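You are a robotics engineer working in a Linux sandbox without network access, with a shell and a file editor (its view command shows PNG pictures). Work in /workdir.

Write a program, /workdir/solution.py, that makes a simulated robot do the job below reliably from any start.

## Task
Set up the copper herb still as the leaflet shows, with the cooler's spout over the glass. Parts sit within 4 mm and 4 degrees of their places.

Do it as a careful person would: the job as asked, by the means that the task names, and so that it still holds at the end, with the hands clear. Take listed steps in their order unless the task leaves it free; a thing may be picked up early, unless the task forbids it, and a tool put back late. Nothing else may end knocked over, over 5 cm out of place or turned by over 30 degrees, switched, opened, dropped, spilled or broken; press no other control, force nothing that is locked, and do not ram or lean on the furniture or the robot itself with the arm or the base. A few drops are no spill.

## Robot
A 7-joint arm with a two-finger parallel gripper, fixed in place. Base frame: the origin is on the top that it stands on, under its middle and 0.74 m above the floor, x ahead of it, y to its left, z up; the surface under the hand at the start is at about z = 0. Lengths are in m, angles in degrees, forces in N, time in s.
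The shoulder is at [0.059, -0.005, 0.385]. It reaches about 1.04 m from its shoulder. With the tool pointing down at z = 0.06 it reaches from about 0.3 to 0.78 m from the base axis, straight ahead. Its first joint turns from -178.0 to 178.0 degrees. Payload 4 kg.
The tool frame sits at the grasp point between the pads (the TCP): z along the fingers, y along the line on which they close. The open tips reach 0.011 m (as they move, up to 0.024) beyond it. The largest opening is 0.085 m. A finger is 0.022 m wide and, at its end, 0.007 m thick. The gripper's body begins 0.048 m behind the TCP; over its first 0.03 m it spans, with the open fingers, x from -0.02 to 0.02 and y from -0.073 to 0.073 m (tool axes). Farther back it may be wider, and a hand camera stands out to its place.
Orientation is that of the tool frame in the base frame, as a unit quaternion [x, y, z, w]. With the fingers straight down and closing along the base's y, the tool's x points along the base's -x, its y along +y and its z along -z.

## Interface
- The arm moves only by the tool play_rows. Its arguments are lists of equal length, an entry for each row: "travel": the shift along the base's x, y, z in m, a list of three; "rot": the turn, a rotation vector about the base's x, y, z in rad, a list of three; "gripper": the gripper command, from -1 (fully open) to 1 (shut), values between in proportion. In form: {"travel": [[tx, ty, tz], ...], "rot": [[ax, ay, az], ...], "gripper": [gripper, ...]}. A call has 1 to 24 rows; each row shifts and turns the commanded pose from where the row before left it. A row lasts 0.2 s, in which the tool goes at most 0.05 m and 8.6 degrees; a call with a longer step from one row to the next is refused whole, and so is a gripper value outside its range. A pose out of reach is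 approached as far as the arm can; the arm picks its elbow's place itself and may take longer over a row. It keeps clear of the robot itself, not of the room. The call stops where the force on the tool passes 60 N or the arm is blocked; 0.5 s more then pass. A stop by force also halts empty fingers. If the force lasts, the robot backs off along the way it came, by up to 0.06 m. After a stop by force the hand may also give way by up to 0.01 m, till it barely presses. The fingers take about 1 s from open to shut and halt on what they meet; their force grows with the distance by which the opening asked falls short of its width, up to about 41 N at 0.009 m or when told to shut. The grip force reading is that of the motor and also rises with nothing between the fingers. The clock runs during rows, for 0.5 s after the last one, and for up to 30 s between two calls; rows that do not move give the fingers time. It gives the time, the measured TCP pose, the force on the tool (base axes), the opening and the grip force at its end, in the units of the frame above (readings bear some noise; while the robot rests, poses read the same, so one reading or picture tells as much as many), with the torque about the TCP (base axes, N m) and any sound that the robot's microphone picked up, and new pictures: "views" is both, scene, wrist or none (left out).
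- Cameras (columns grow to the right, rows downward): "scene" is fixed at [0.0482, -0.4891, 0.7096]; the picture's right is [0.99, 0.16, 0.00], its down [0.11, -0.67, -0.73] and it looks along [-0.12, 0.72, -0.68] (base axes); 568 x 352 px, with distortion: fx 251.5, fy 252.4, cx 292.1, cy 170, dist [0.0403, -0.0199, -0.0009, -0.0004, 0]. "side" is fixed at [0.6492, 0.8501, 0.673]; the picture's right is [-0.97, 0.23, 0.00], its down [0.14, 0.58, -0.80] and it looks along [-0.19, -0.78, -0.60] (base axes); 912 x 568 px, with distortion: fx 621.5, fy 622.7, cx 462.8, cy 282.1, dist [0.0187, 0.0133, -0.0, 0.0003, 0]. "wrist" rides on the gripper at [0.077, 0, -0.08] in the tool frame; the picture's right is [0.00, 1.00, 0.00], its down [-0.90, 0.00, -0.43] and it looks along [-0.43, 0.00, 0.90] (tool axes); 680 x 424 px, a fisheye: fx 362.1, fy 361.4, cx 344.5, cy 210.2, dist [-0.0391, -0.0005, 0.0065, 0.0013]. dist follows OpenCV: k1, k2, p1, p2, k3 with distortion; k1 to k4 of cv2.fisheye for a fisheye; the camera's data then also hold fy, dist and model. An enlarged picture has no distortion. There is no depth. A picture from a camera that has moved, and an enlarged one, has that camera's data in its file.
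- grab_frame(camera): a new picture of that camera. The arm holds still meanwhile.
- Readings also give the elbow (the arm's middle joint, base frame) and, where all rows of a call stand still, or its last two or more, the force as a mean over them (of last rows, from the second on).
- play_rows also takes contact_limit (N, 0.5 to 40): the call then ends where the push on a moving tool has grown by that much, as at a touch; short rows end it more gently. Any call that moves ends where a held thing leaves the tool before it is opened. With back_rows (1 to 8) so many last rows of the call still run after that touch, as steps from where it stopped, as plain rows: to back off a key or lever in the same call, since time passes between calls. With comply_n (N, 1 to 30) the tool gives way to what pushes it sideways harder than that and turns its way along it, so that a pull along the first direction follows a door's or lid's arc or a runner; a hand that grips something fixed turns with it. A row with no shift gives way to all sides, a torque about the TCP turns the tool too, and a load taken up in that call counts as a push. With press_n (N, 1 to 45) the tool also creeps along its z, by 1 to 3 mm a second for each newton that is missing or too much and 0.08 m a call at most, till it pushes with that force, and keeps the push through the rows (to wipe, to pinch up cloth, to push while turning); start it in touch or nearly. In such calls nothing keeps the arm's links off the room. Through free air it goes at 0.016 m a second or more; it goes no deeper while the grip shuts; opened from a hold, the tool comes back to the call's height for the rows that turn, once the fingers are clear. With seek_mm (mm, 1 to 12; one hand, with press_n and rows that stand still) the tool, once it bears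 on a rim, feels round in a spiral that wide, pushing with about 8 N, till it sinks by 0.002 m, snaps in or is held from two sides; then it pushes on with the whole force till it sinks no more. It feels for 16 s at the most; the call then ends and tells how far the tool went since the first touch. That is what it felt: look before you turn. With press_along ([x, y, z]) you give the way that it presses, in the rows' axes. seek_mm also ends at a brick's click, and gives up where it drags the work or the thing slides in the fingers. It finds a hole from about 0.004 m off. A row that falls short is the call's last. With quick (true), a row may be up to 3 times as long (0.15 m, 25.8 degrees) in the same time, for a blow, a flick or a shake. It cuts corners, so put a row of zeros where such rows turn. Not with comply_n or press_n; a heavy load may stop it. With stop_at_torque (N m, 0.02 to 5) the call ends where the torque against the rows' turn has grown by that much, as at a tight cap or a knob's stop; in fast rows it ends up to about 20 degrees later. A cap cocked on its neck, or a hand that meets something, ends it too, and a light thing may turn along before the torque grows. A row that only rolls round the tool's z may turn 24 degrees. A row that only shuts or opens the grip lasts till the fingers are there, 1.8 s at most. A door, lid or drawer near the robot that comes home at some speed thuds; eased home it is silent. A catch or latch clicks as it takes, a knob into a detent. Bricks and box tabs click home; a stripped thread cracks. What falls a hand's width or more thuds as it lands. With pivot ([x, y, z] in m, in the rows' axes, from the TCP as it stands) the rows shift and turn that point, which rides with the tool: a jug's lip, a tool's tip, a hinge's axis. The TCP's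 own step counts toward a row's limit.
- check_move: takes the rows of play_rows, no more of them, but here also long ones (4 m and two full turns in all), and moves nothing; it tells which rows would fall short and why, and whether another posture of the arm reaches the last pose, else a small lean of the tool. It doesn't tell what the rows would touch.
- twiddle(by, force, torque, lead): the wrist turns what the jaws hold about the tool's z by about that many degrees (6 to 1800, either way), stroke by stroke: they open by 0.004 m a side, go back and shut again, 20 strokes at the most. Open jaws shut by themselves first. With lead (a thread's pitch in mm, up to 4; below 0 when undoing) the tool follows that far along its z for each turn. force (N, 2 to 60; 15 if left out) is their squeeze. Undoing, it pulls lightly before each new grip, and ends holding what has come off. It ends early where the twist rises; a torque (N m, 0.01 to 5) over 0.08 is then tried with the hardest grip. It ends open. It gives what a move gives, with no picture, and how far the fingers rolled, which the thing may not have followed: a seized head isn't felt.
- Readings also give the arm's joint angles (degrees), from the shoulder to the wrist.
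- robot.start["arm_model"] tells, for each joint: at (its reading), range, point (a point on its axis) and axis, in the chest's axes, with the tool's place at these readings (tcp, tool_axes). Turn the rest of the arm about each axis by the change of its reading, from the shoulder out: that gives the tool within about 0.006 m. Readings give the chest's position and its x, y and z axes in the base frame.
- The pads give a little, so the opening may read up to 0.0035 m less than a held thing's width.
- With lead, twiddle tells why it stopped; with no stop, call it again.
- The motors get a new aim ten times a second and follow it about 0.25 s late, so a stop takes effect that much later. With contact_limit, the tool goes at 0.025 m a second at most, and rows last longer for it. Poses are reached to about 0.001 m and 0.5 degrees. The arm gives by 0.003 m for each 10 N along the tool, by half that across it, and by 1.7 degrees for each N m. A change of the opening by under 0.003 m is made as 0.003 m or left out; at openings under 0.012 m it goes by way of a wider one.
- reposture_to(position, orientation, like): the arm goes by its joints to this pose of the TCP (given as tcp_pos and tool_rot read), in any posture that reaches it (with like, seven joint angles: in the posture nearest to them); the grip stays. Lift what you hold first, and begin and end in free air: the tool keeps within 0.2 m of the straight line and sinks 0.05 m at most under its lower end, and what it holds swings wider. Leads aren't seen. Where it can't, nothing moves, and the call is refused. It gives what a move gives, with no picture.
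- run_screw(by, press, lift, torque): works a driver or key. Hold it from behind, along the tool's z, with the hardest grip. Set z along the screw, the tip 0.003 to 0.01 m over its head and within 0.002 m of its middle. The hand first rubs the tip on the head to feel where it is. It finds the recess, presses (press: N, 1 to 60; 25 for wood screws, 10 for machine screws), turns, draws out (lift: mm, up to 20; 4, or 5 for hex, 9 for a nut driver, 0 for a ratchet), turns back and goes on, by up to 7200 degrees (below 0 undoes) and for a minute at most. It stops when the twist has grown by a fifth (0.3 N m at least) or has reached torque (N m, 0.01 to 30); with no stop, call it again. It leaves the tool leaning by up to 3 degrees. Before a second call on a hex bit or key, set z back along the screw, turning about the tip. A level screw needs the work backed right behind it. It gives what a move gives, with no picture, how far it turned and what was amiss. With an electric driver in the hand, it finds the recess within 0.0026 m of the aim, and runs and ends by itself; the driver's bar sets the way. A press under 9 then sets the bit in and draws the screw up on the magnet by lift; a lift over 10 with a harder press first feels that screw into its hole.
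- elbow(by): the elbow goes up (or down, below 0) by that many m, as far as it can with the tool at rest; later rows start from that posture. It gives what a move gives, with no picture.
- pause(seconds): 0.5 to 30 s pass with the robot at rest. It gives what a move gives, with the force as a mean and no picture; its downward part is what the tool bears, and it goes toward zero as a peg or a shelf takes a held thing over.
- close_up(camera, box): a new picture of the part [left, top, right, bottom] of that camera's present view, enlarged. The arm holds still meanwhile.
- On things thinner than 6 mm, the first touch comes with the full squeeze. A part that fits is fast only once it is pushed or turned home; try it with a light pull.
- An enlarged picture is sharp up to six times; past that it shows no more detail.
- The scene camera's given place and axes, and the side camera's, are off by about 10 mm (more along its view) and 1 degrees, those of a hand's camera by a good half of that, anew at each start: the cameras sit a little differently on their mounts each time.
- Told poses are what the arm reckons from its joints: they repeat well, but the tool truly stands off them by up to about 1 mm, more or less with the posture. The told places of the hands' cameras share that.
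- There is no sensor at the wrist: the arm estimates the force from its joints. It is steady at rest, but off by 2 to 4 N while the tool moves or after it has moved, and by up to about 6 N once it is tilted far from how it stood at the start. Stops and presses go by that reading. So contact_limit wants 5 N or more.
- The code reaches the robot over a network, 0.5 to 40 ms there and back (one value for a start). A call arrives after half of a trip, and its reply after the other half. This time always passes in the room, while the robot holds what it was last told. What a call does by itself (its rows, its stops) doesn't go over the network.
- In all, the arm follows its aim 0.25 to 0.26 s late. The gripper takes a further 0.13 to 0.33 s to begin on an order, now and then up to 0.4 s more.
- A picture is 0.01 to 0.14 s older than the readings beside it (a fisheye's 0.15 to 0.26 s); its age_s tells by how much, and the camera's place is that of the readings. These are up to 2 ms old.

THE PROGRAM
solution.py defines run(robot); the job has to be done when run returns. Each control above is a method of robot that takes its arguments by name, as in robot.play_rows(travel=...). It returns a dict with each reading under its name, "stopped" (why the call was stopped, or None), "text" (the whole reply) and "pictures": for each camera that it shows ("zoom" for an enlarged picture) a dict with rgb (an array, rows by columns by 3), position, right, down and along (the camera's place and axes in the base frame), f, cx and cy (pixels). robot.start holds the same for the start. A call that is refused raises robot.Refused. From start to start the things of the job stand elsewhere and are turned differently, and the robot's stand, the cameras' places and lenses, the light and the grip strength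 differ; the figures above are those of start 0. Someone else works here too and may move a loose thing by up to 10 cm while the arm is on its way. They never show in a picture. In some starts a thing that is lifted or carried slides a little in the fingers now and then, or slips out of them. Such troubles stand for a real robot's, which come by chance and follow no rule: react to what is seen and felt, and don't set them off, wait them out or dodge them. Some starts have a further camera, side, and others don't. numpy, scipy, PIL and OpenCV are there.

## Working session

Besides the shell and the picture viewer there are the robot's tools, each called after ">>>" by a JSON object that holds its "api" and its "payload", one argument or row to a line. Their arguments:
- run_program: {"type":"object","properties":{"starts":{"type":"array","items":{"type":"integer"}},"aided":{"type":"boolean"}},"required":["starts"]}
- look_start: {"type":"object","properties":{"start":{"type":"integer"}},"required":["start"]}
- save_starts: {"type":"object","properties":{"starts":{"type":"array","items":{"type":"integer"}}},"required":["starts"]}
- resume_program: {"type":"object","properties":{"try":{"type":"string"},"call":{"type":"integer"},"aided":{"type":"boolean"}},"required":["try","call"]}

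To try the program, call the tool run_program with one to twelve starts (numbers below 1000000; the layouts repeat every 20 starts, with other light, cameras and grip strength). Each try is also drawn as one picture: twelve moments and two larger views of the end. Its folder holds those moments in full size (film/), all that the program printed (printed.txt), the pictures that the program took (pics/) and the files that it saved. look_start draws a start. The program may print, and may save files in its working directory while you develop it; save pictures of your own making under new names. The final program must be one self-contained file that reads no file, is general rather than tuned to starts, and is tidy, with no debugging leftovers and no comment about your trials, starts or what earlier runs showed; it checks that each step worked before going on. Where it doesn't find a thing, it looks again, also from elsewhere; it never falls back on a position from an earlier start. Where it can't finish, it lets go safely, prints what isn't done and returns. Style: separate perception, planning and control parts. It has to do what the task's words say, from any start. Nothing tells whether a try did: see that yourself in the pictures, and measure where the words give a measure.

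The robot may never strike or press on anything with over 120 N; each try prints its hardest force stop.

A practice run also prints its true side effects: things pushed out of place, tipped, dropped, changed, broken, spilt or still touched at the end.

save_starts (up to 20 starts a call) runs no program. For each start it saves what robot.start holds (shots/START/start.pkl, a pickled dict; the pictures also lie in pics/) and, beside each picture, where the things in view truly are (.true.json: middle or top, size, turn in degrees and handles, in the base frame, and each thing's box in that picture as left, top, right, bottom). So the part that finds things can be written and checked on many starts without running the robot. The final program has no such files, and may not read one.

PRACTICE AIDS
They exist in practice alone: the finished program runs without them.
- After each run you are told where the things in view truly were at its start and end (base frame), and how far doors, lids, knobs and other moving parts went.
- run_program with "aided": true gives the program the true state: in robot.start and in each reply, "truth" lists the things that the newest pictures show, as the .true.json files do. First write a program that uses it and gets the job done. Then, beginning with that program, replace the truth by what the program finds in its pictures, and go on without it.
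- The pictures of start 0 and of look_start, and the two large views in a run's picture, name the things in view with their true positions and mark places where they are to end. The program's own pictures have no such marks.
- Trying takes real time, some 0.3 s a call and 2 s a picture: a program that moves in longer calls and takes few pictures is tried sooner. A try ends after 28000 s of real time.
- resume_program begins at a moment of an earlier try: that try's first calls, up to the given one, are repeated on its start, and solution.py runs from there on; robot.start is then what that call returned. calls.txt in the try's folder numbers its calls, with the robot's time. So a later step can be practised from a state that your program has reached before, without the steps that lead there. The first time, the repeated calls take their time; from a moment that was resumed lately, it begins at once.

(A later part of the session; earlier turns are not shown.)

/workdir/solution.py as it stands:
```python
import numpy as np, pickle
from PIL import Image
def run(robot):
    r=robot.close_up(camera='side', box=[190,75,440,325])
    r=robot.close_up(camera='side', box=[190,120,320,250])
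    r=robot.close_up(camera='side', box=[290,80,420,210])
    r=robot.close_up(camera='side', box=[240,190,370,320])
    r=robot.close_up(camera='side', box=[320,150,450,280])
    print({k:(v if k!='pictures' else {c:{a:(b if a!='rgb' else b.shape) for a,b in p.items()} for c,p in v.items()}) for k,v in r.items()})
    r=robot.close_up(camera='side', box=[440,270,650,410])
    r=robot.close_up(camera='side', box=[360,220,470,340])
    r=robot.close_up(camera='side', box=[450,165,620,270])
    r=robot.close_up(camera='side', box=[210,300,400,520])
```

View /workdir/runs/002_start0/film.png

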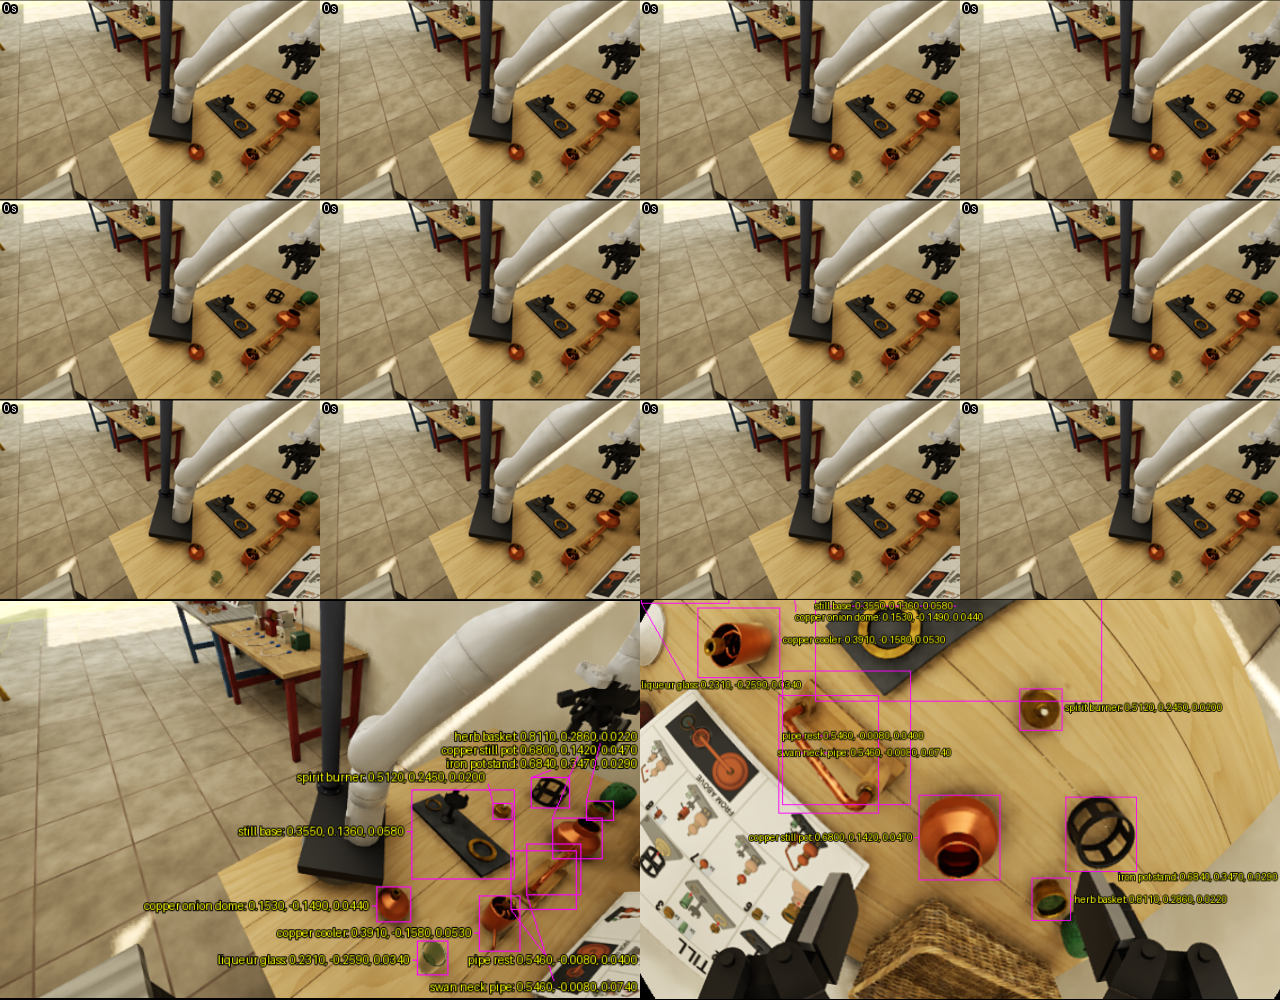

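View /workdir/v/side_0.jpg

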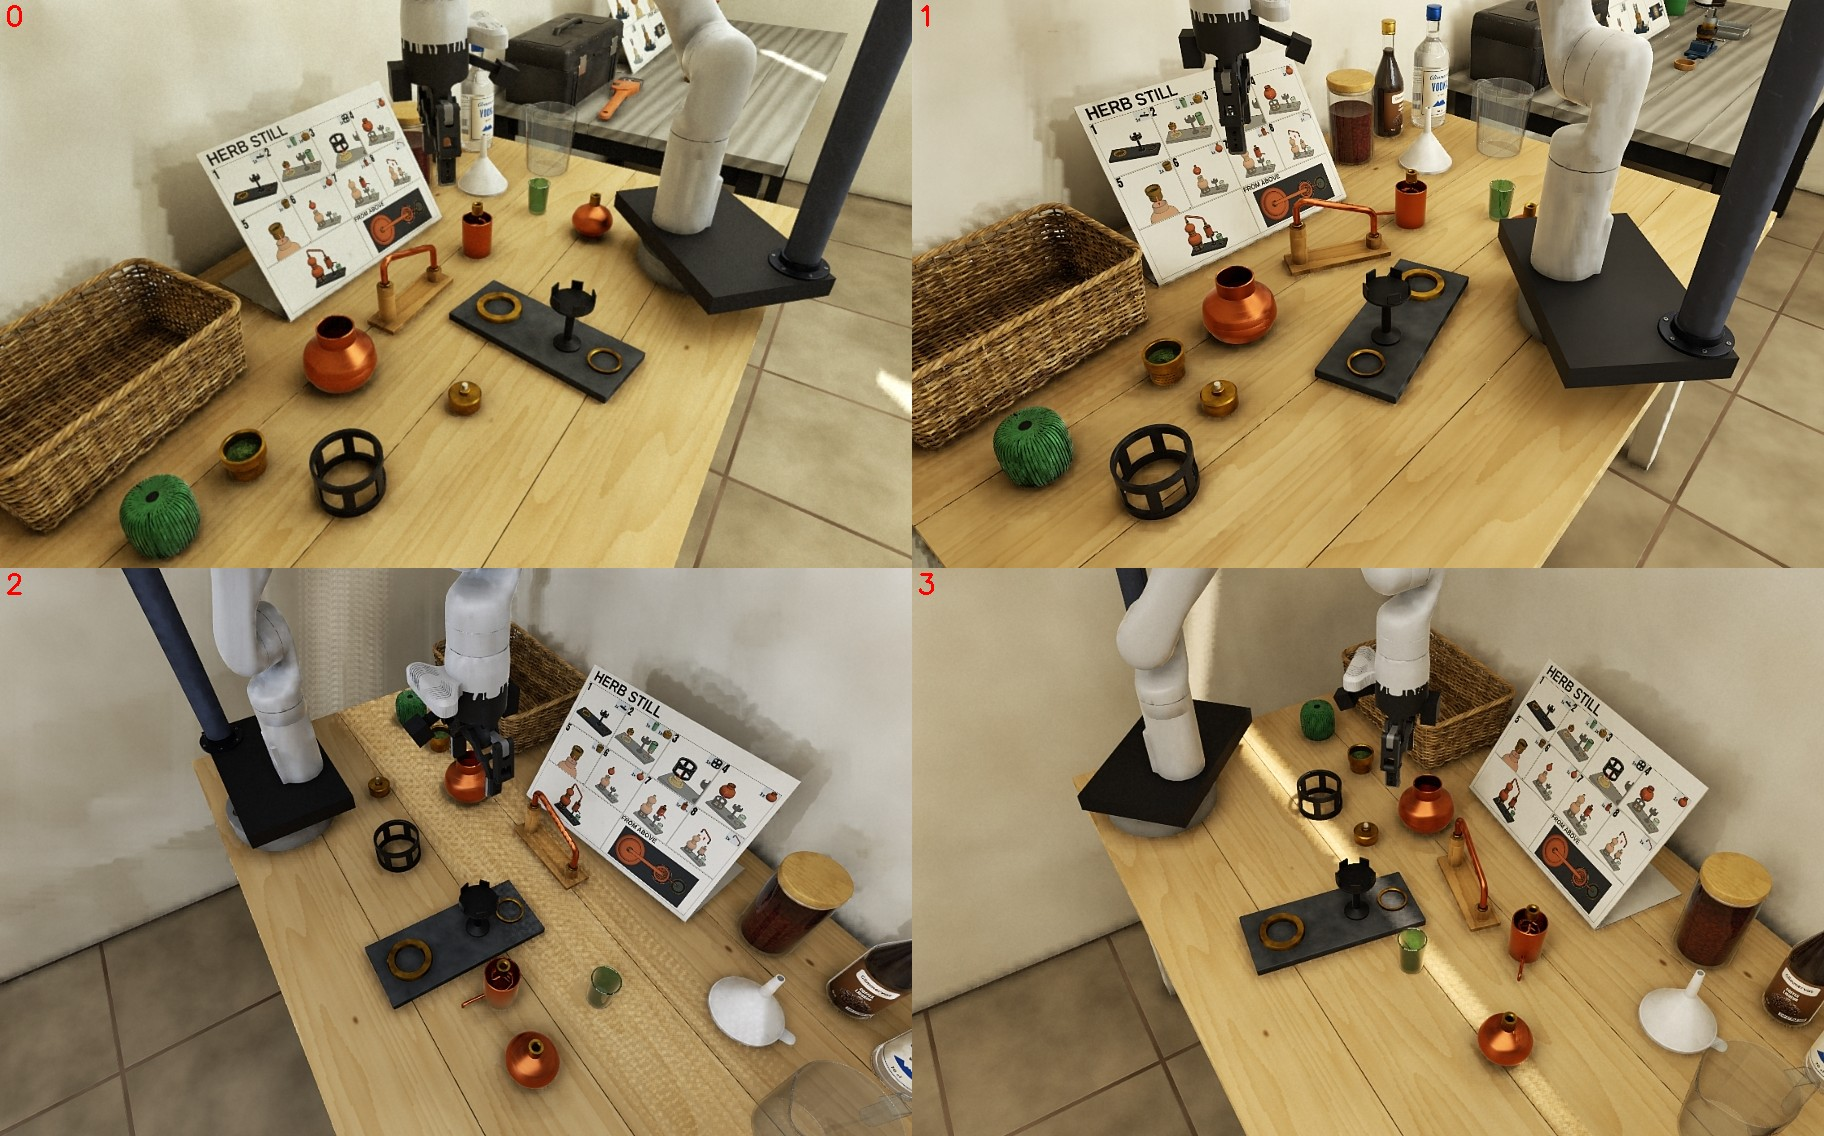

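View /workdir/runs/002_start0/pics/001_zoom.png

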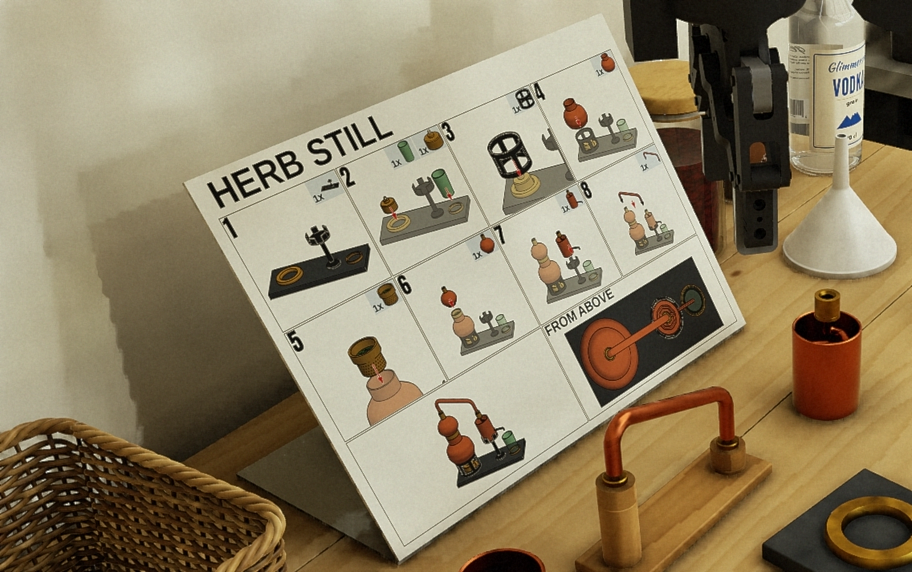

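View /workdir/runs/002_start0/pics/006_zoom.png

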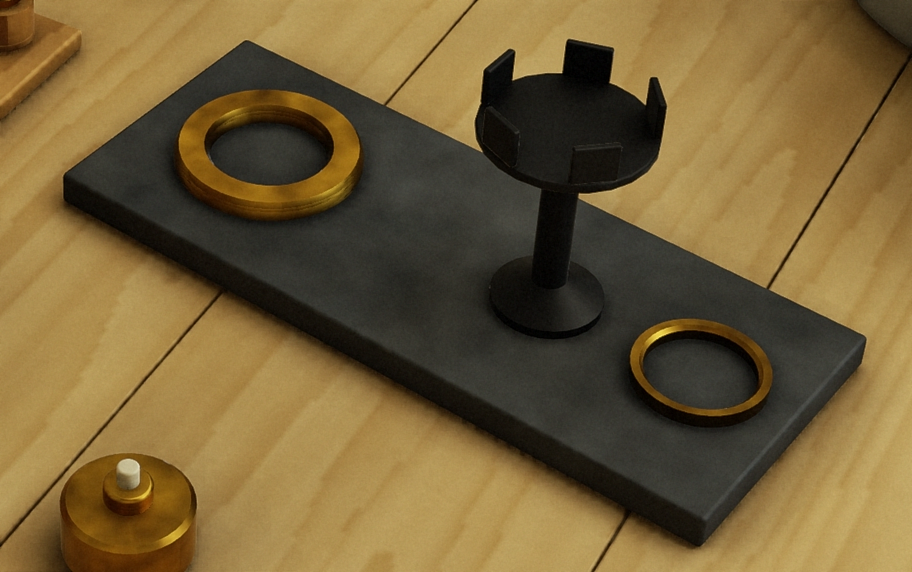

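View /workdir/runs/002_start0/pics/005_zoom.png

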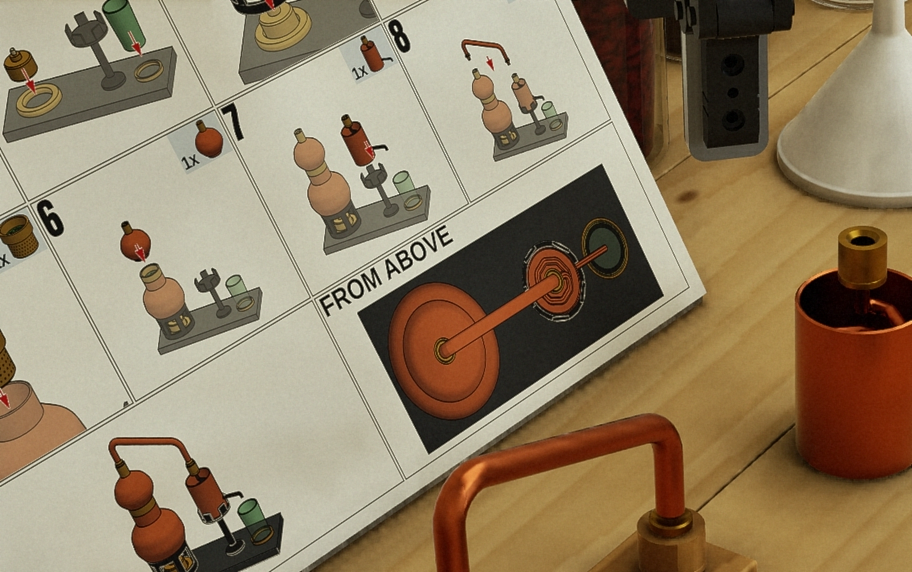

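View /workdir/runs/002_start0/pics/009_zoom.png

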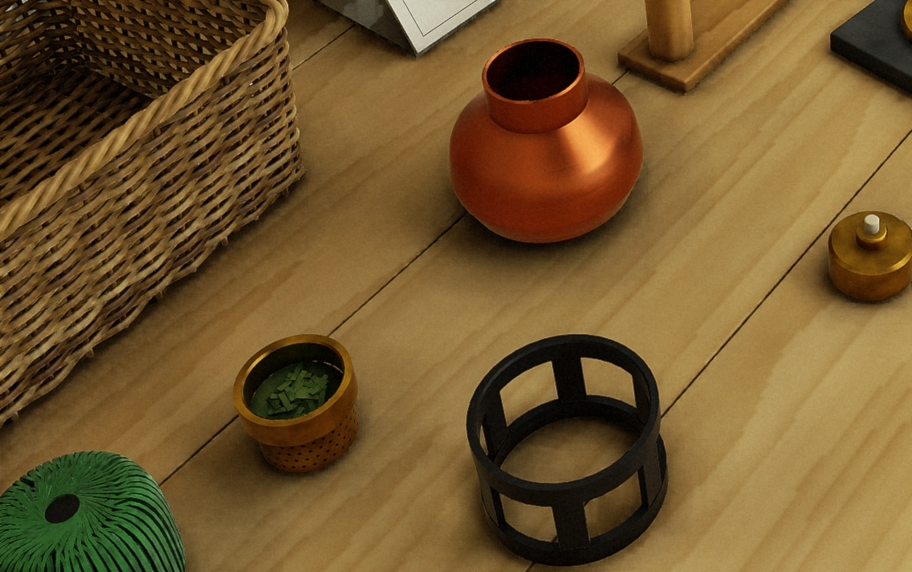

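View /workdir/runs/002_start0/pics/008_zoom.png

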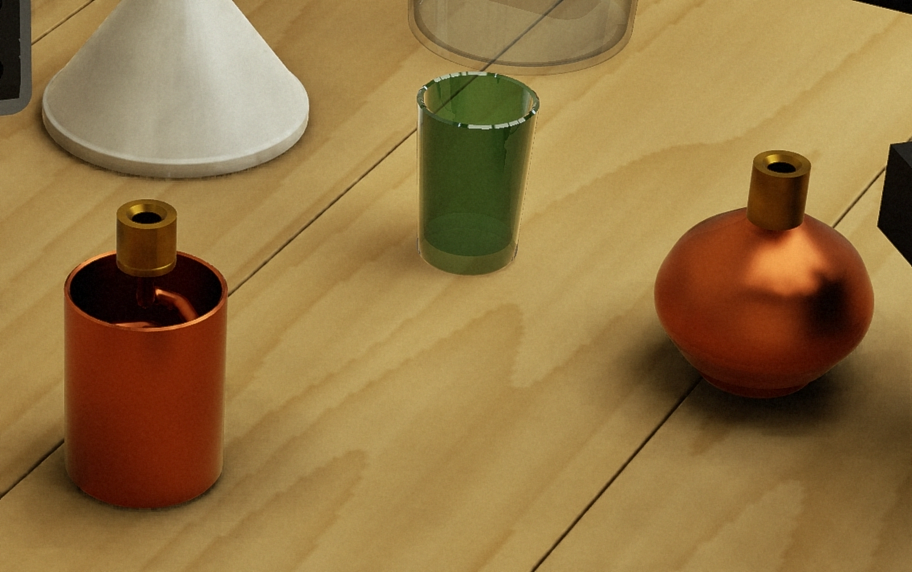

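View /workdir/v/side_4.jpg

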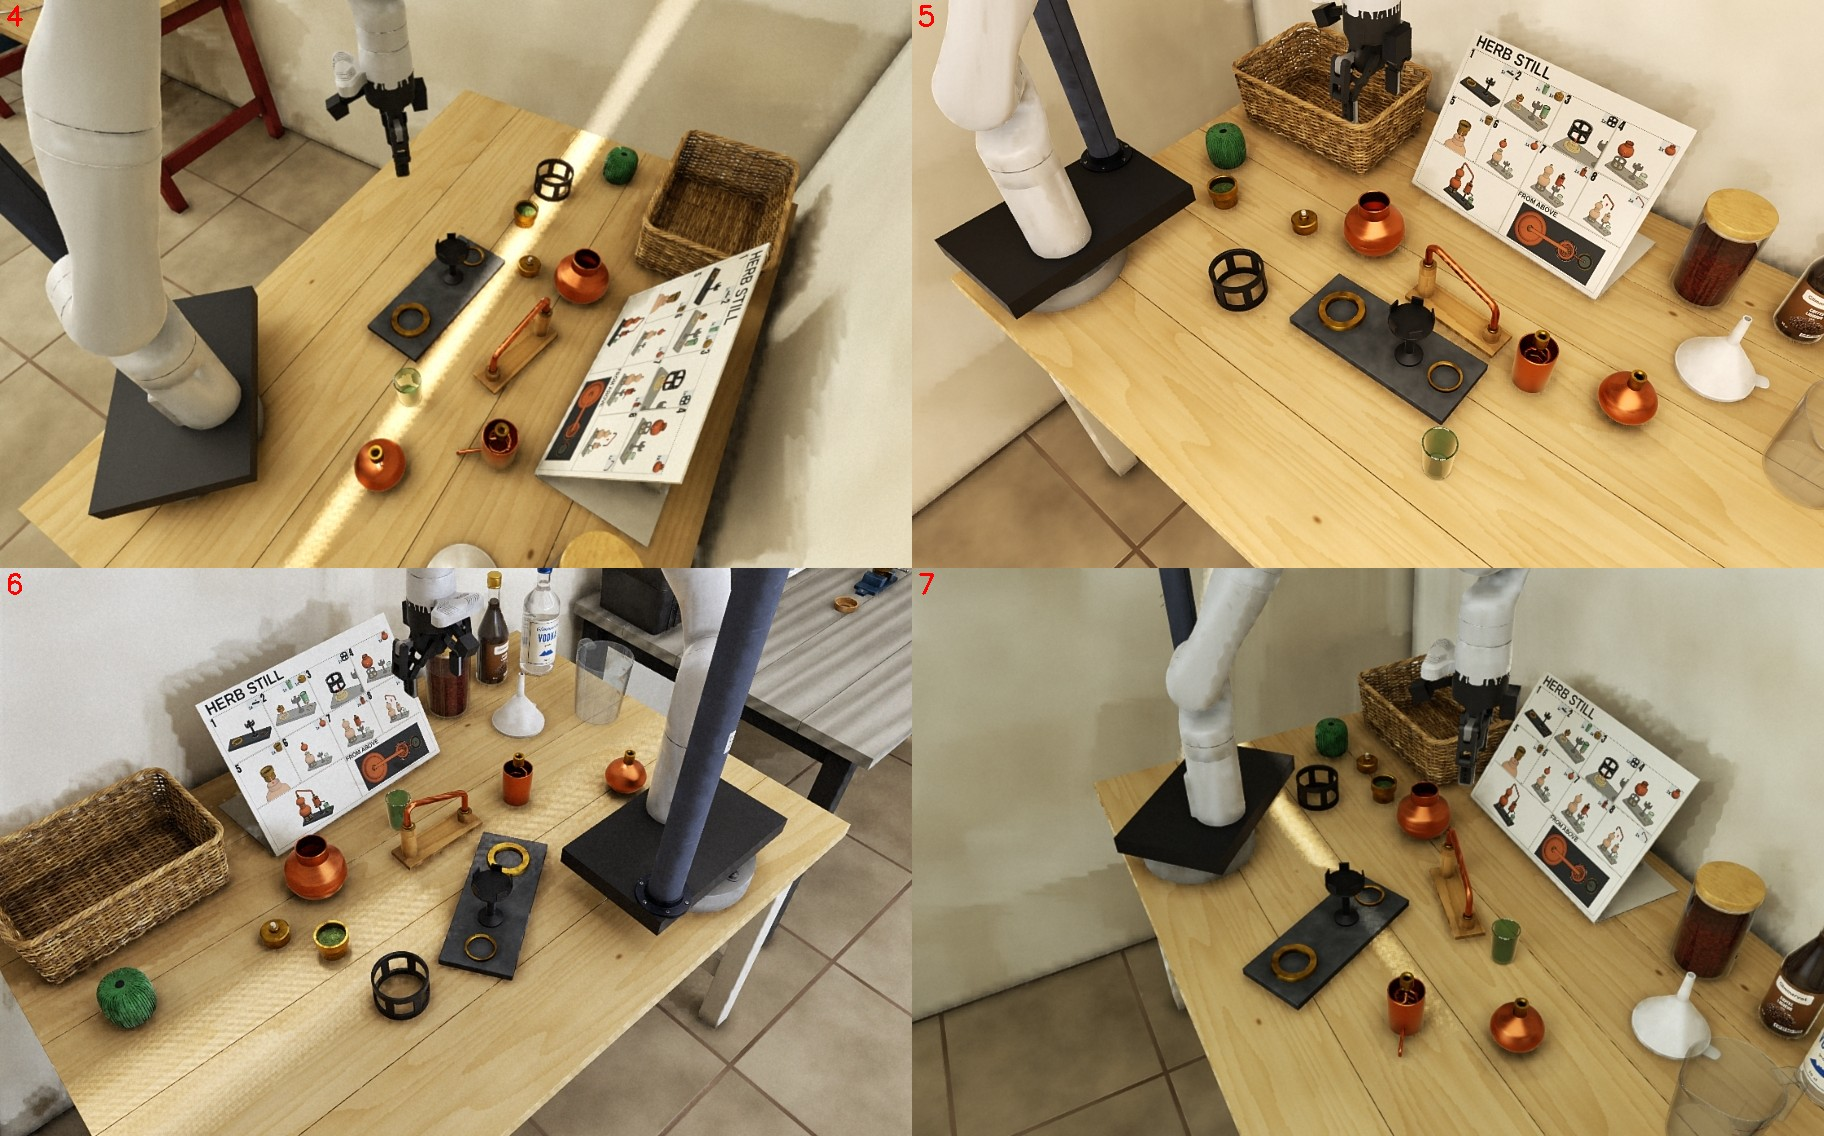

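View /workdir/v/side_8.jpg

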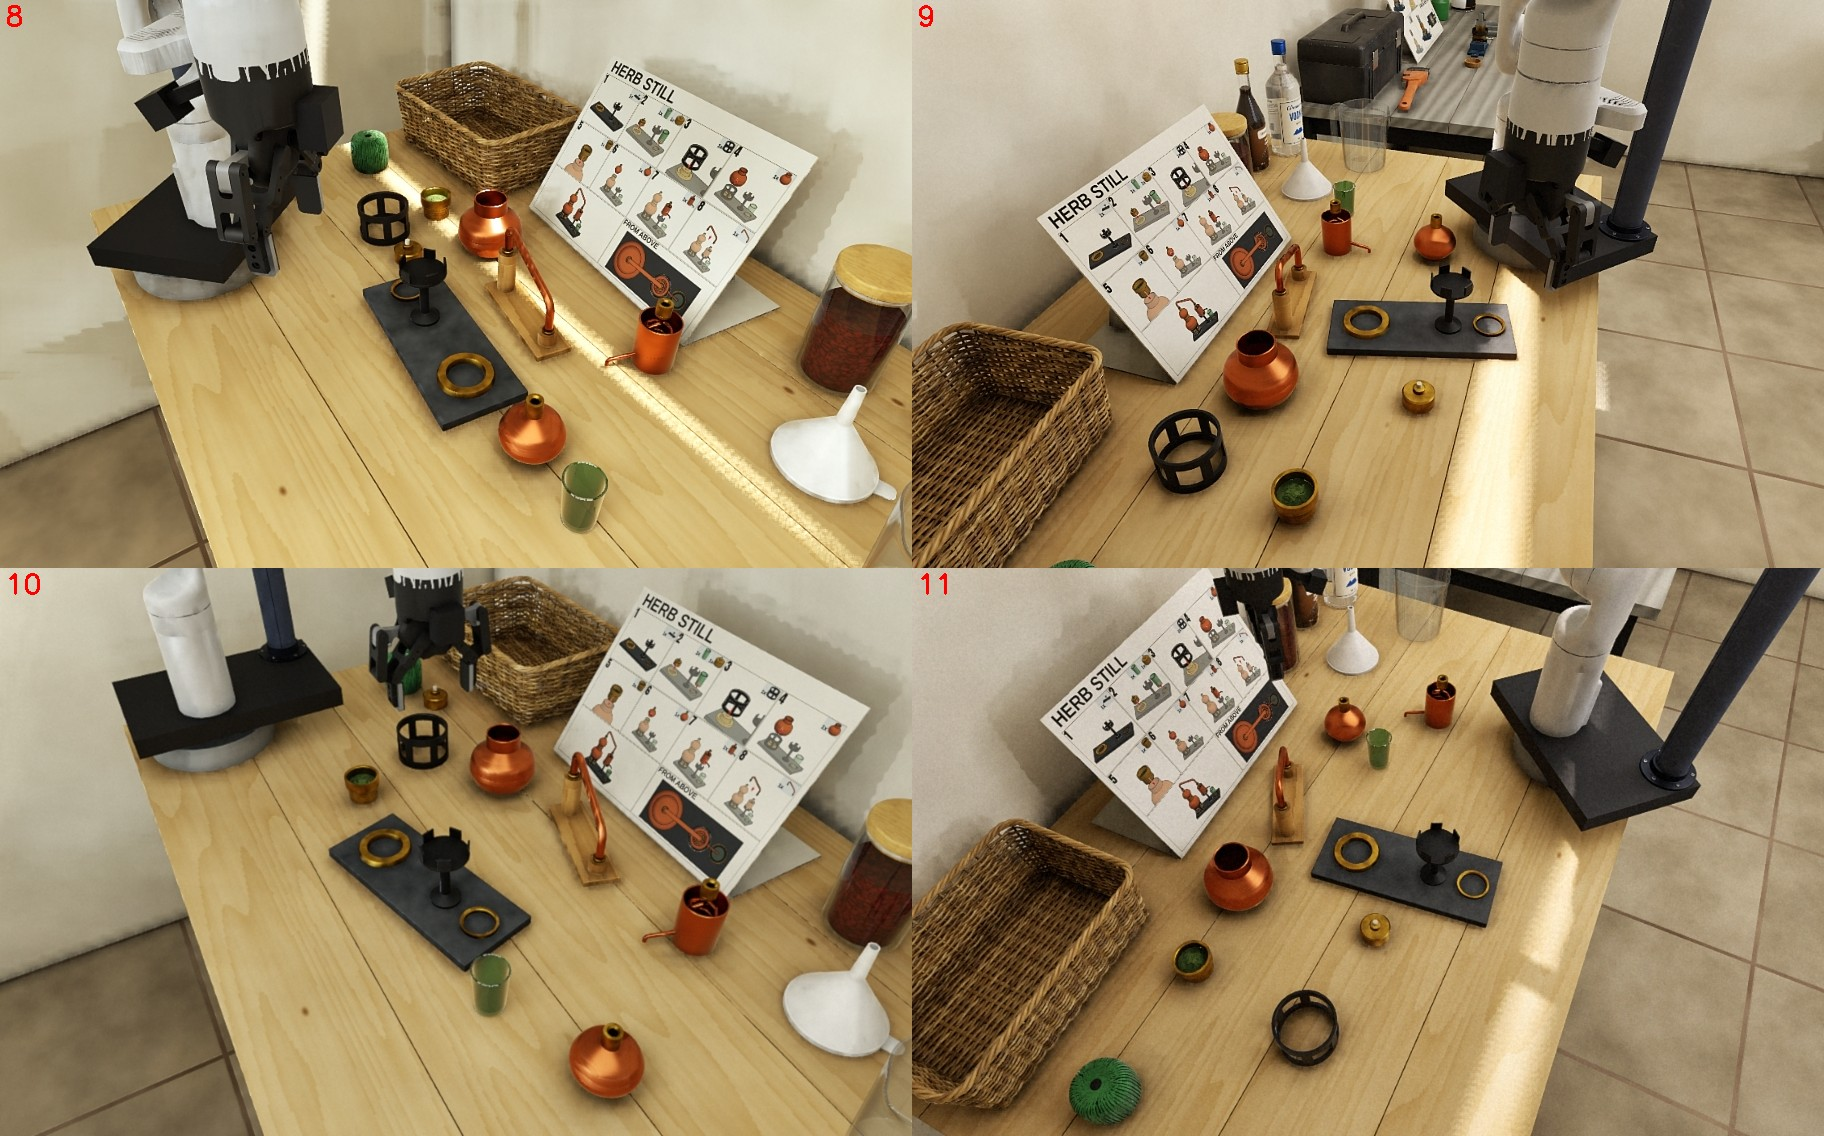

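```bash
cd /workdir; mkdir -p dev
cat > dev/probe_lib.py <<'E'
import numpy as np, pickle, json
from scipy.spatial.transform import Rotation as Rot
def pose(r): return np.array(r['tcp_pos'],float), Rot.from_quat(r['tool_rot']).as_matrix()
def tool_R(az, tilt=0.0, tilt_az=None):
    """az: direction (deg) of tool x (camera side); tilt>0: fingers lean toward tilt_az (default: away from the camera side)"""
    a=np.radians(az); x=np.array([np.cos(a),np.sin(a),0]); z=np.array([0,0,-1.]); R=np.column_stack([x,np.cross(z,x),z])
    t=np.radians(az+180 if tilt_az is None else tilt_az); d=np.array([np.cos(t),np.sin(t),0])
    return Rot.from_rotvec(np.cross(z,d)*np.radians(tilt)).as_matrix()@R
class P:
    def __init__(s,robot):
        s.robot=robot; s.r=robot.start; s.g=-1.0; s.log=[]
        s.keep(s.r,'start')
    def keep(s,r,tag):
        for c,p in (r.get('pictures') or {}).items():
            s.log.append(dict(tag=tag,cam=c,pic={k:v for k,v in p.items() if k!='rgb'},rgb=p['rgb'],tcp=s.r['tcp_pos'],rot=s.r['tool_rot'],q=s.r['joint angles'],w=s.r['grip_width'],truth=r.get('truth')))
    def show(s,tag=''):
        r=s.r; print(tag,'t',r['time'],'p',r['tcp_pos'],'rot',r['tool_rot'],'q',r['joint angles'],'F',r['wrist_force'],'w',r['grip_width'],r['gripper_force'],'STOP' if r['stopped'] else '',r['stopped'] or '')
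    def line(s,p,R=None,step=0.04,astep=7.0,**kw):
        p0,R0=pose(s.r); R=R0 if R is None else R
        d=np.array(p)-p0; w=Rot.from_matrix(R@R0.T).as_rotvec()
        n=max(1,int(np.ceil(max(np.linalg.norm(d)/step,np.degrees(np.linalg.norm(w))/astep))))
        left=n
        while left>0:
            k=min(left,24); left-=k
            s.r=s.robot.play_rows(travel=[(d/n).tolist()]*k,rot=[(w/n).tolist()]*k,gripper=[s.g]*k,**kw)
            if s.r['stopped']: break
        return s.r
    def grip(s,g,n=1):
        s.g=g; s.r=s.robot.play_rows(travel=[[0,0,0]]*n,rot=[[0,0,0]]*n,gripper=[g]*n); return s.r
    def snap(s,tag,cam='wrist'):
        r=s.robot.grab_frame(camera=cam); s.keep(r,tag); return r
    def zoom(s,tag,box,cam='wrist'):
        r=s.robot.close_up(camera=cam,box=[int(b) for b in box]); s.keep(r,tag); return r
    def save(s): pickle.dump(s.log,open('log.pkl','wb'))
def cam_pose(target,dist,az,elev):
    """tool pose such that the camera looks at target from azimuth az / elevation elev"""
    tilt=(90-elev)-25.3
    R=tool_R(az,tilt)
    look=R@np.array([-0.428,0,0.9038])
    c=np.array(target)-dist*look
    return c-R@np.array([0.077,0,-0.08]),R
E
cat dev/probe_lib.py > solution.py; cat >> solution.py <<'E'
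def run(robot):
    s=P(robot); s.show('start')
    r=s.line([0.5,0.1,0.34]); s.show(); print(r['text']); print(r.keys())
    r=s.snap('a'); print(r['text'], r.keys())
    for az in (120,60,0,60,120,180,240):
        s.line([0.5,0.1,0.34],tool_R(az)); s.show(f'az{az}'); print(s.r['text'].split('\n')[0:1]); s.snap(f'az{az}')
    print(robot.check_move(travel=[[0.4,0,0],[0,0,-0.2]],rot=[[0,0,0],[0,0,0]],gripper=[-1,-1]))
    print(robot.check_move(travel=[[0,0,0]],rot=[[0,0,2.0]],gripper=[-1]))
    print(robot.check_move(travel=[[0,0,0]],rot=[[0,0,-2.0]],gripper=[-1]))
    r=robot.reposture_to(position=[0.5,0.1,0.34],orientation=[0,1,0,0],like=[12,20,0,90,0,70,100]); s.r=r; s.show('reposture'); print(r['text'])
    for p in ([0.5,-0.15,0.34],[0.35,-0.15,0.3],[0.35,0.1,0.3],[0.65,0.2,0.25]):
        s.line(p,tool_R(180)); s.show(); s.snap('t')
    s.line([0.55,0.1,0.3],tool_R(180,25)); s.show(); s.snap('tilt')
    s.line([0.45,0.1,0.3],tool_R(180,-25)); s.show(); s.snap('tilt')
    s.line([0.5,0.1,0.3],tool_R(180)); s.show()
    for g in (-0.75,-0.5,0,0.5,0.9,1,-1):
        s.grip(g); s.show(f'g{g}'); s.snap(f'g{g}')
    r=s.zoom('z',[100,200,580,424]); print({k:v for k,v in r['pictures']['zoom'].items() if k!='rgb'},r['text'])
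    r=s.zoom('z',[0,0,200,125]); print({k:v for k,v in r['pictures']['zoom'].items() if k!='rgb'},r['text'])
    r=s.zoom('z',[0,0,680,424]); print({k:v for k,v in r['pictures']['zoom'].items() if k!='rgb'},r['text'])
    s.save()
E
```

```text
(no output)
```

>>> {"api": "run_program", "payload": {
  "starts": [0],
  "aided": true
}}

```text
start 0: the program ran to its end; ended at 45 s after 50 calls; force stops 0; side effects: none; picture: runs/003_start0/film.png
truly, at the start (base frame, m): still base middle [0.355, 0.136, 0.058], turned 127.0 degrees; spirit burner middle [0.512, 0.245, 0.02], turned -6.0 degrees; iron pot stand middle [0.684, 0.347, 0.029], turned -154.0 degrees; copper still pot middle [0.68, 0.142, 0.047], turned -151.0 degrees; herb basket middle [0.811, 0.286, 0.022], turned -132.0 degrees; copper onion dome middle [0.153, -0.149, 0.044], turned 145.0 degrees; liqueur glass middle [0.231, -0.259, 0.034], turned 147.0 degrees; copper cooler middle [0.391, -0.158, 0.053], turned -104.0 degrees; swan neck pipe middle [0.546, -0.008, 0.074], turned -136.0 degrees; pipe rest middle [0.546, -0.008, 0.04], turned -136.0 degrees
truly, at the end (base frame, m): still base middle [0.355, 0.136, 0.058], turned 127.0 degrees; spirit burner middle [0.512, 0.245, 0.02], turned -6.0 degrees; iron pot stand middle [0.684, 0.347, 0.029], turned -154.0 degrees; copper still pot middle [0.68, 0.142, 0.047], turned -151.0 degrees; herb basket middle [0.811, 0.286, 0.022], turned -132.0 degrees; copper onion dome middle [0.153, -0.149, 0.044], turned 145.0 degrees; liqueur glass middle [0.231, -0.259, 0.034], turned 147.0 degrees; copper cooler middle [0.391, -0.158, 0.053], turned -104.0 degrees; swan neck pipe middle [0.546, -0.008, 0.074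], turned -136.0 degrees; pipe rest middle [0.546, -0.008, 0.04], turned -136.0 degrees; leaflet middle [0.659, -0.211, 0.133], turned -139.0 degrees
[0.002, 1.0, 0.0, -0.002] q [-0.8, 60.2, -54.4, 55.8, 45.3, 82.1, 137.9] F [-1.1, 1.0, -1.4] w 0.0851 0.0  
 t 32.1 p [0.55, 0.1007, 0.3005] rot [0.0, 0.976, -0.002, 0.217] q [-25.5, 30.4, -58.5, 110.4, 58.6, 42.8, 114.5] F [-0.4, 1.7, -0.3] w 0.0851 0.0  
 t 34.2 p [0.4503, 0.1003, 0.2994] rot [0.0, 0.976, 0.002, -0.216] q [-19.3, 51.0, -61.3, 79.2, 27.7, 93.9, 138.0] F [0.8, 1.7, -1.7] w 0.0851 0.1  
 t 35.6 p [0.4996, 0.1002, 0.2996] rot [-0.001, 1.0, -0.001, 0.001] q [-24.7, 40.2, -63.6, 93.5, 37.9, 70.5, 133.4] F [-0.2, 1.9, -1.0] w 0.0851 0.1  
g-0.75 t 36.7 p [0.4996, 0.1002, 0.2998] rot [-0.001, 1.0, 0.0, 0.002] q [-24.8, 40.1, -63.6, 93.5, 37.9, 70.5, 133.4] F [-0.4, 1.9, -0.6] w 0.0742 0.0  
g-0.5 t 37.9 p [0.4996, 0.1002, 0.2998] rot [-0.001, 1.0, 0.0, 0.002] q [-24.8, 40.1, -63.6, 93.5, 37.9, 70.5, 133.4] F [-0.4, 1.8, -0.6] w 0.0644 0.1  
g0 t 39.2 p [0.4996, 0.1002, 0.2998] rot [-0.001, 1.0, 0.0, 0.002] q [-24.8, 40.2, -63.6, 93.5, 37.9, 70.5, 133.4] F [-0.4, 1.9, -0.6] w 0.0422 0.2  
g0.5 t 40.4 p [0.4996, 0.1002, 0.2998] rot [-0.001, 1.0, 0.0, 0.002] q [-24.8, 40.1, -63.6, 93.5, 37.9, 70.5, 133.4] F [-0.4, 1.9, -0.5] w 0.0211 0.0  
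g0.9 t 41.5 p [0.4996, 0.1002, 0.2998] rot [-0.001, 1.0, 0.0, 0.002] q [-24.8, 40.1, -63.6, 93.5, 37.9, 70.5, 133.4] F [-0.4, 1.9, -0.7] w 0.0043 0.1  
g1 t 42.5 p [0.4996, 0.1002, 0.2998] rot [-0.001, 1.0, 0.0, 0.002] q [-24.8, 40.1, -63.6, 93.5, 37.9, 70.5, 133.4] F [-0.3, 1.9, -0.7] w 0.0 33.5  
g-1 t 44.6 p [0.4996, 0.1002, 0.2997] rot [-0.001, 1.0, 0.0, 0.001] q [-24.8, 40.2, -63.6, 93.5, 37.9, 70.5, 133.4] F [-0.3, 1.8, -0.6] w 0.0851 0.0  
{'position': array([0.4237, 0.1007, 0.3795]), 'right': array([-9.e-04,  1.e+00,  2.e-04]), 'down': array([9.025e-01, 8.000e-04, 4.308e-01]), 'along': array([ 4.308e-01,  6.000e-04, -9.025e-01]), 'f': 350.8, 'cx': 349.7, 'cy': 192.7, 'age_s': 0.197} 0.97 times; it has an f, cx and cy of its own
{'position': array([0.4237, 0.1007, 0.3795]), 'right': array([-1.e-03,  1.e+00,  2.e-04]), 'down': array([9.025e-01, 8.000e-04, 4.308e-01]), 'along': array([ 4.308e-01,  6.000e-04, -9.025e-01]), 'f': 360.3, 'cx': 772.4, 'cy': 772.4, 'age_s': 0.227} 1.00 times; it has an f, cx and cy of its own
{'position': array([0.4237, 0.1007, 0.3795]), 'right': array([-1.e-03,  1.e+00,  2.e-04]), 'down': array([9.025e-01, 8.000e-04, 4.308e-01]), 'along': array([ 4.308e-01,  6.000e-04, -9.025e-01]), 'f': 158.5, 'cx': 339.9, 'cy': 339.9, 'age_s': 0.2} 0.44 times; it has an f, cx and cy of its own
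```

```bash
cd /workdir; cut -c1-420 runs/003_start0/printed.txt | head -70; ls runs/003_start0 runs/003_start0/pics | head -70 | tr '\n' ' '
```

```text
start t 0.0 p [0.5226, 0.1497, 0.3407] rot [0.0, 1.0, 0.0, 0.0] q [-10.4, 35.4, -48.8, 82.1, 26.9, 74.6, 139.8] F [0.0, 0.0, 0.0] w 0.0851 0.1  
 t 1.0 p [0.4998, 0.1003, 0.3398] rot [0.0, 1.0, 0.001, 0.001] q [-19.4, 31.2, -50.7, 89.4, 25.0, 71.3, 144.7] F [0.5, 1.0, -0.1] w 0.0851 0.0  
time: 1.0
tcp_pos: [0.4998, 0.1003, 0.3398]
tool_rot: [0.0, 1.0, 0.001, 0.001]
wrist_force: [0.5, 1.0, -0.1]
moment: [-0.16, 0.22, -0.29]
grip_width: 0.0851
gripper_force: 0.0
joint angles: [-19.4, 31.2, -50.7, 89.4, 25.0, 71.3, 144.7]
elbow: [0.2589, -0.078, 0.7469]
joints allow a turn about the tool's z of: [360.0, -70.0]
chest position: [0.0001, -0.0001, 0.3849]
chest axes: [[1.0, 0.0, 0.0], [0.0, 1.0, 0.0], [0.0, 0.0, 1.0]]
dict_keys(['stopped', 'text', 'time', 'tcp_pos', 'tool_rot', 'wrist_force', 'moment', 'grip_width', 'gripper_force', 'joint angles', 'elbow', "joints allow a turn about the tool's z of", 'chest position', 'chest axes', 'truth', 'pictures'])
taken dict_keys(['stopped', 'text', 'taken', 'truth', 'pictures'])
az120 t 3.3 p [0.4998, 0.1007, 0.3396] rot [0.501, 0.866, -0.002, -0.001] q [-10.6, 27.0, -35.2, 89.4, 16.3, 69.0, 92.3] F [0.3, 0.3, -0.6] w 0.0851 0.0  
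['time: 3.3']
az60 t 5.7 p [0.5003, 0.1, 0.34] rot [0.866, 0.5, 0.0, 0.0] q [-1.5, 24.4, -20.8, 89.8, 9.2, 67.5, 39.0] F [-0.6, 0.2, -1.3] w 0.0851 0.0  
['time: 5.7']
az0 t 8.0 p [0.5003, 0.0992, 0.3404] rot [1.0, -0.003, 0.001, 0.0] q [7.6, 23.0, -7.1, 90.3, 3.1, 66.9, -15.7] F [0.2, 0.6, -1.4] w 0.0851 0.1  
['time: 8.0']
az60 t 10.4 p [0.4998, 0.0999, 0.3404] rot [0.864, 0.503, 0.002, 0.001] q [-1.3, 24.0, -20.3, 90.2, 8.9, 67.1, 39.5] F [0.5, -0.1, -0.6] w 0.0851 0.0  
['time: 10.4']
az120 t 12.8 p [0.4999, 0.0999, 0.34] rot [0.501, 0.866, -0.001, -0.002] q [-10.1, 26.8, -34.1, 89.4, 15.5, 68.9, 93.0] F [-0.3, 1.4, -0.7] w 0.0851 0.0  
['time: 12.8']
az180 t 15.1 p [0.5003, 0.0998, 0.3405] rot [0.001, 1.0, 0.002, 0.004] q [-19.6, 30.9, -50.7, 89.8, 24.9, 70.7, 144.7] F [0.1, 0.5, -0.5] w 0.0851 0.0  
['time: 15.1']
az240 t 17.6 p [0.5001, 0.0999, 0.3392] rot [-0.5, 0.866, 0.002, -0.002] q [-28.4, 59.8, -98.1, 88.7, 59.5, 97.6, 175.4] F [1.0, 0.2, -0.5] w 0.0851 0.0  
['time: 17.6']
{'stopped': None, 'text': 'would fall short: row 1, 2 (row 1: joint 6, 7 at its end (1 is at the shoulder); short by 0.345 m and 0.0 degrees; no clear posture reaches the last pose from here)', 'would fall short': 'row 1, 2 (row 1: joint 6, 7 at its end (1 is at the shoulder); short by 0.345 m and 0.0 degrees; no clear posture reaches the last pose from here)', 'truth': [{'name': 'still base', 'centre': [0.355, 0.136
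{'stopped': None, 'text': 'would fall short: row 1 (row 1: joint 6, 7 at its end (1 is at the shoulder); short by 0.002 m and 104.0 degrees; another posture of the arm reaches the last pose)', 'would fall short': 'row 1 (row 1: joint 6, 7 at its end (1 is at the shoulder); short by 0.002 m and 104.0 degrees; another posture of the arm reaches the last pose)', 'truth': [{'name': 'still base', 'centre': [0.355, 0.136, 
{'stopped': None, 'text': 'every row is in reach', 'every row is in reach': '', 'truth': [{'name': 'still base', 'centre': [0.355, 0.136, 0.058], 'size': [0.3, 0.124, 0.116], 'yaw': 127.0, 'tilt': 0, 'foot_top_z': [0.0, 0.116]}, {'name': 'spirit burner', 'centre': [0.512, 0.245, 0.02], 'size': [0.048, 0.048, 0.04], 'yaw': -6.0, 'tilt': 0, 'foot_top_z': [0.0, 0.04]}, {'name': 'iron pot stand', 'centre': [0.684, 0.347,
reposture t 20.6 p [0.4995, 0.1002, 0.3405] rot [0.0, 1.0, 0.001, 0.0] q [-17.9, 30.2, -47.7, 89.3, 23.1, 70.8, 146.4] F [-0.3, 1.2, -1.5] w 0.0851 0.1  
time: 20.6
tcp_pos: [0.4995, 0.1002, 0.3405]
tool_rot: [0.0, 1.0, 0.001, 0.0]
wrist_force: [-0.3, 1.2, -1.5]
moment: [-0.3, -0.13, -0.16]
grip_width: 0.0851
gripper_force: 0.1
joint angles: [-17.9, 30.2, -47.7, 89.3, 23.1, 70.8, 146.4]
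elbow: [0.255, -0.071, 0.7511]
chest position: [0.0001, -0.0001, 0.3849]
chest axes: [[1.0, 0.0, 0.0], [0.0, 1.0, 0.0], [0.0, 0.0, 1.0]]
 t 23.3 p [0.5013, -0.1492, 0.339] rot [-0.001, 1.0, -0.002, 0.0] q [-53.1, 36.5, -58.9, 86.4, 32.1, 75.1, 170.9] F [-1.2, 0.8, -0.5] w 0.0851 0.0  
 t 24.6 p [0.3494, -0.15, 0.3003] rot [-0.001, 1.0, -0.003, 0.003] q [-84.6, 38.3, -87.7, 115.5, 42.0, 68.6, 159.7] F [0.4, 0.0, -1.0] w 0.0851 0.1  
 t 27.3 p [0.35, 0.099, 0.3004] rot [0.001, 1.0, 0.004, -0.002] q [-40.7, 27.4, -79.6, 118.1, 30.7, 60.4, 125.9] F [0.5, -0.2, 0.3] w 0.0851 0.0  
 t 29.9 p [0.6501, 0.1994, 0.2493] rot [0.002, 1.0, 0.0, -0.002] q [-0.8, 60.2, -54.4, 55.8, 45.3, 82.1, 137.9] F [-1.1, 1.0, -1.4] w 0.0851 0.0  
 t 32.1 p [0.55, 0.1007, 0.3005] rot [0.0, 0.976, -0.002, 0.217] q [-25.5, 30.4, -58.5, 110.4, 58.6, 42.8, 114.5] F [-0.4, 1.7, -0.3] w 0.0851 0.0  
 t 34.2 p [0.4503, 0.1003, 0.2994] rot [0.0, 0.976, 0.002, -0.216] q [-19.3, 51.0, -61.3, 79.2, 27.7, 93.9, 138.0] F [0.8, 1.7, -1.7] w 0.0851 0.1  
 t 35.6 p [0.4996, 0.1002, 0.2996] rot [-0.001, 1.0, -0.001, 0.001] q [-24.7, 40.2, -63.6, 93.5, 37.9, 70.5, 133.4] F [-0.2, 1.9, -1.0] w 0.0851 0.1  
g-0.75 t 36.7 p [0.4996, 0.1002, 0.2998] rot [-0.001, 1.0, 0.0, 0.002] q [-24.8, 40.1, -63.6, 93.5, 37.9, 70.5, 133.4] F [-0.4, 1.9, -0.6] w 0.0742 0.0  
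g-0.5 t 37.9 p [0.4996, 0.1002, 0.2998] rot [-0.001, 1.0, 0.0, 0.002] q [-24.8, 40.1, -63.6, 93.5, 37.9, 70.5, 133.4] F [-0.4, 1.8, -0.6] w 0.0644 0.1  
g0 t 39.2 p [0.4996, 0.1002, 0.2998] rot [-0.001, 1.0, 0.0, 0.002] q [-24.8, 40.2, -63.6, 93.5, 37.9, 70.5, 133.4] F [-0.4, 1.9, -0.6] w 0.0422 0.2  
g0.5 t 40.4 p [0.4996, 0.1002, 0.2998] rot [-0.001, 1.0, 0.0, 0.002] q [-24.8, 40.1, -63.6, 93.5, 37.9, 70.5, 133.4] F [-0.4, 1.9, -0.5] w 0.0211 0.0  
g0.9 t 41.5 p [0.4996, 0.1002, 0.2998] rot [-0.001, 1.0, 0.0, 0.002] q [-24.8, 40.1, -63.6, 93.5, 37.9, 70.5, 133.4] F [-0.4, 1.9, -0.7] w 0.0043 0.1  
g1 t 42.5 p [0.4996, 0.1002, 0.2998] rot [-0.001, 1.0, 0.0, 0.002] q [-24.8, 40.1, -63.6, 93.5, 37.9, 70.5, 133.4] F [-0.3, 1.9, -0.7] w 0.0 33.5  
g-1 t 44.6 p [0.4996, 0.1002, 0.2997] rot [-0.001, 1.0, 0.0, 0.001] q [-24.8, 40.2, -63.6, 93.5, 37.9, 70.5, 133.4] F [-0.3, 1.8, -0.6] w 0.0851 0.0  
{'position': array([0.4237, 0.1007, 0.3795]), 'right': array([-9.e-04,  1.e+00,  2.e-04]), 'down': array([9.025e-01, 8.000e-04, 4.308e-01]), 'along': array([ 4.308e-01,  6.000e-04, -9.025e-01]), 'f': 350.8, 'cx': 349.7, 'cy': 192.7, 'age_s': 0.197} 0.97 times; it has an f, cx and cy of its own
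{'position': array([0.4237, 0.1007, 0.3795]), 'right': array([-1.e-03,  1.e+00,  2.e-04]), 'down': array([9.025e-01, 8.000e-04, 4.308e-01]), 'along': array([ 4.308e-01,  6.000e-04, -9.025e-01]), 'f': 360.3, 'cx': 772.4, 'cy': 772.4, 'age_s': 0.227} 1.00 times; it has an f, cx and cy of its own
{'position': array([0.4237, 0.1007, 0.3795]), 'right': array([-1.e-03,  1.e+00,  2.e-04]), 'down': array([9.025e-01, 8.000e-04, 4.308e-01]), 'along': array([ 4.308e-01,  6.000e-04, -9.025e-01]), 'f': 158.5, 'cx': 339.9, 'cy': 339.9, 'age_s': 0.2} 0.44 times; it has an f, cx and cy of its own
runs/003_start0: calls.txt film film.png log.pkl pics printed.txt solution.py  runs/003_start0/pics: 000_scene.json 000_scene.png 000_side.json 000_side.png 000_wrist.json 000_wrist.png 002_wrist.json 002_wrist.png 004_wrist.json 004_wrist.png 007_wrist.json 007_wrist.png 009_wrist.json 009_wrist.png 011_wrist.json 011_wrist.png 014_wrist.json 014_wrist.png 016_wrist.json 016_wrist.png 018_wrist.json 018_wrist.png 025_wrist.json 025_wrist.png 027_wrist.json 027_wrist.png 030_wrist.json 030_wrist.png 032_wrist.json 032_wrist.png 034_wrist.json 034_wrist.png 037_wrist.json 037_wrist.png 040_wrist.json 040_wrist.png 042_wrist.json 042_wrist.png 044_wrist.json 044_wrist.png 047_wrist.json 047_wrist.png 049_wrist.json 049_wrist.png 051_wrist.json 051_wrist.png 054_wrist.json 054_wrist.png 055_zoom.json 055_zoom.png 056_zoom.json 056_zoom.png 057_zoom.json 057_zoom.png 
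```

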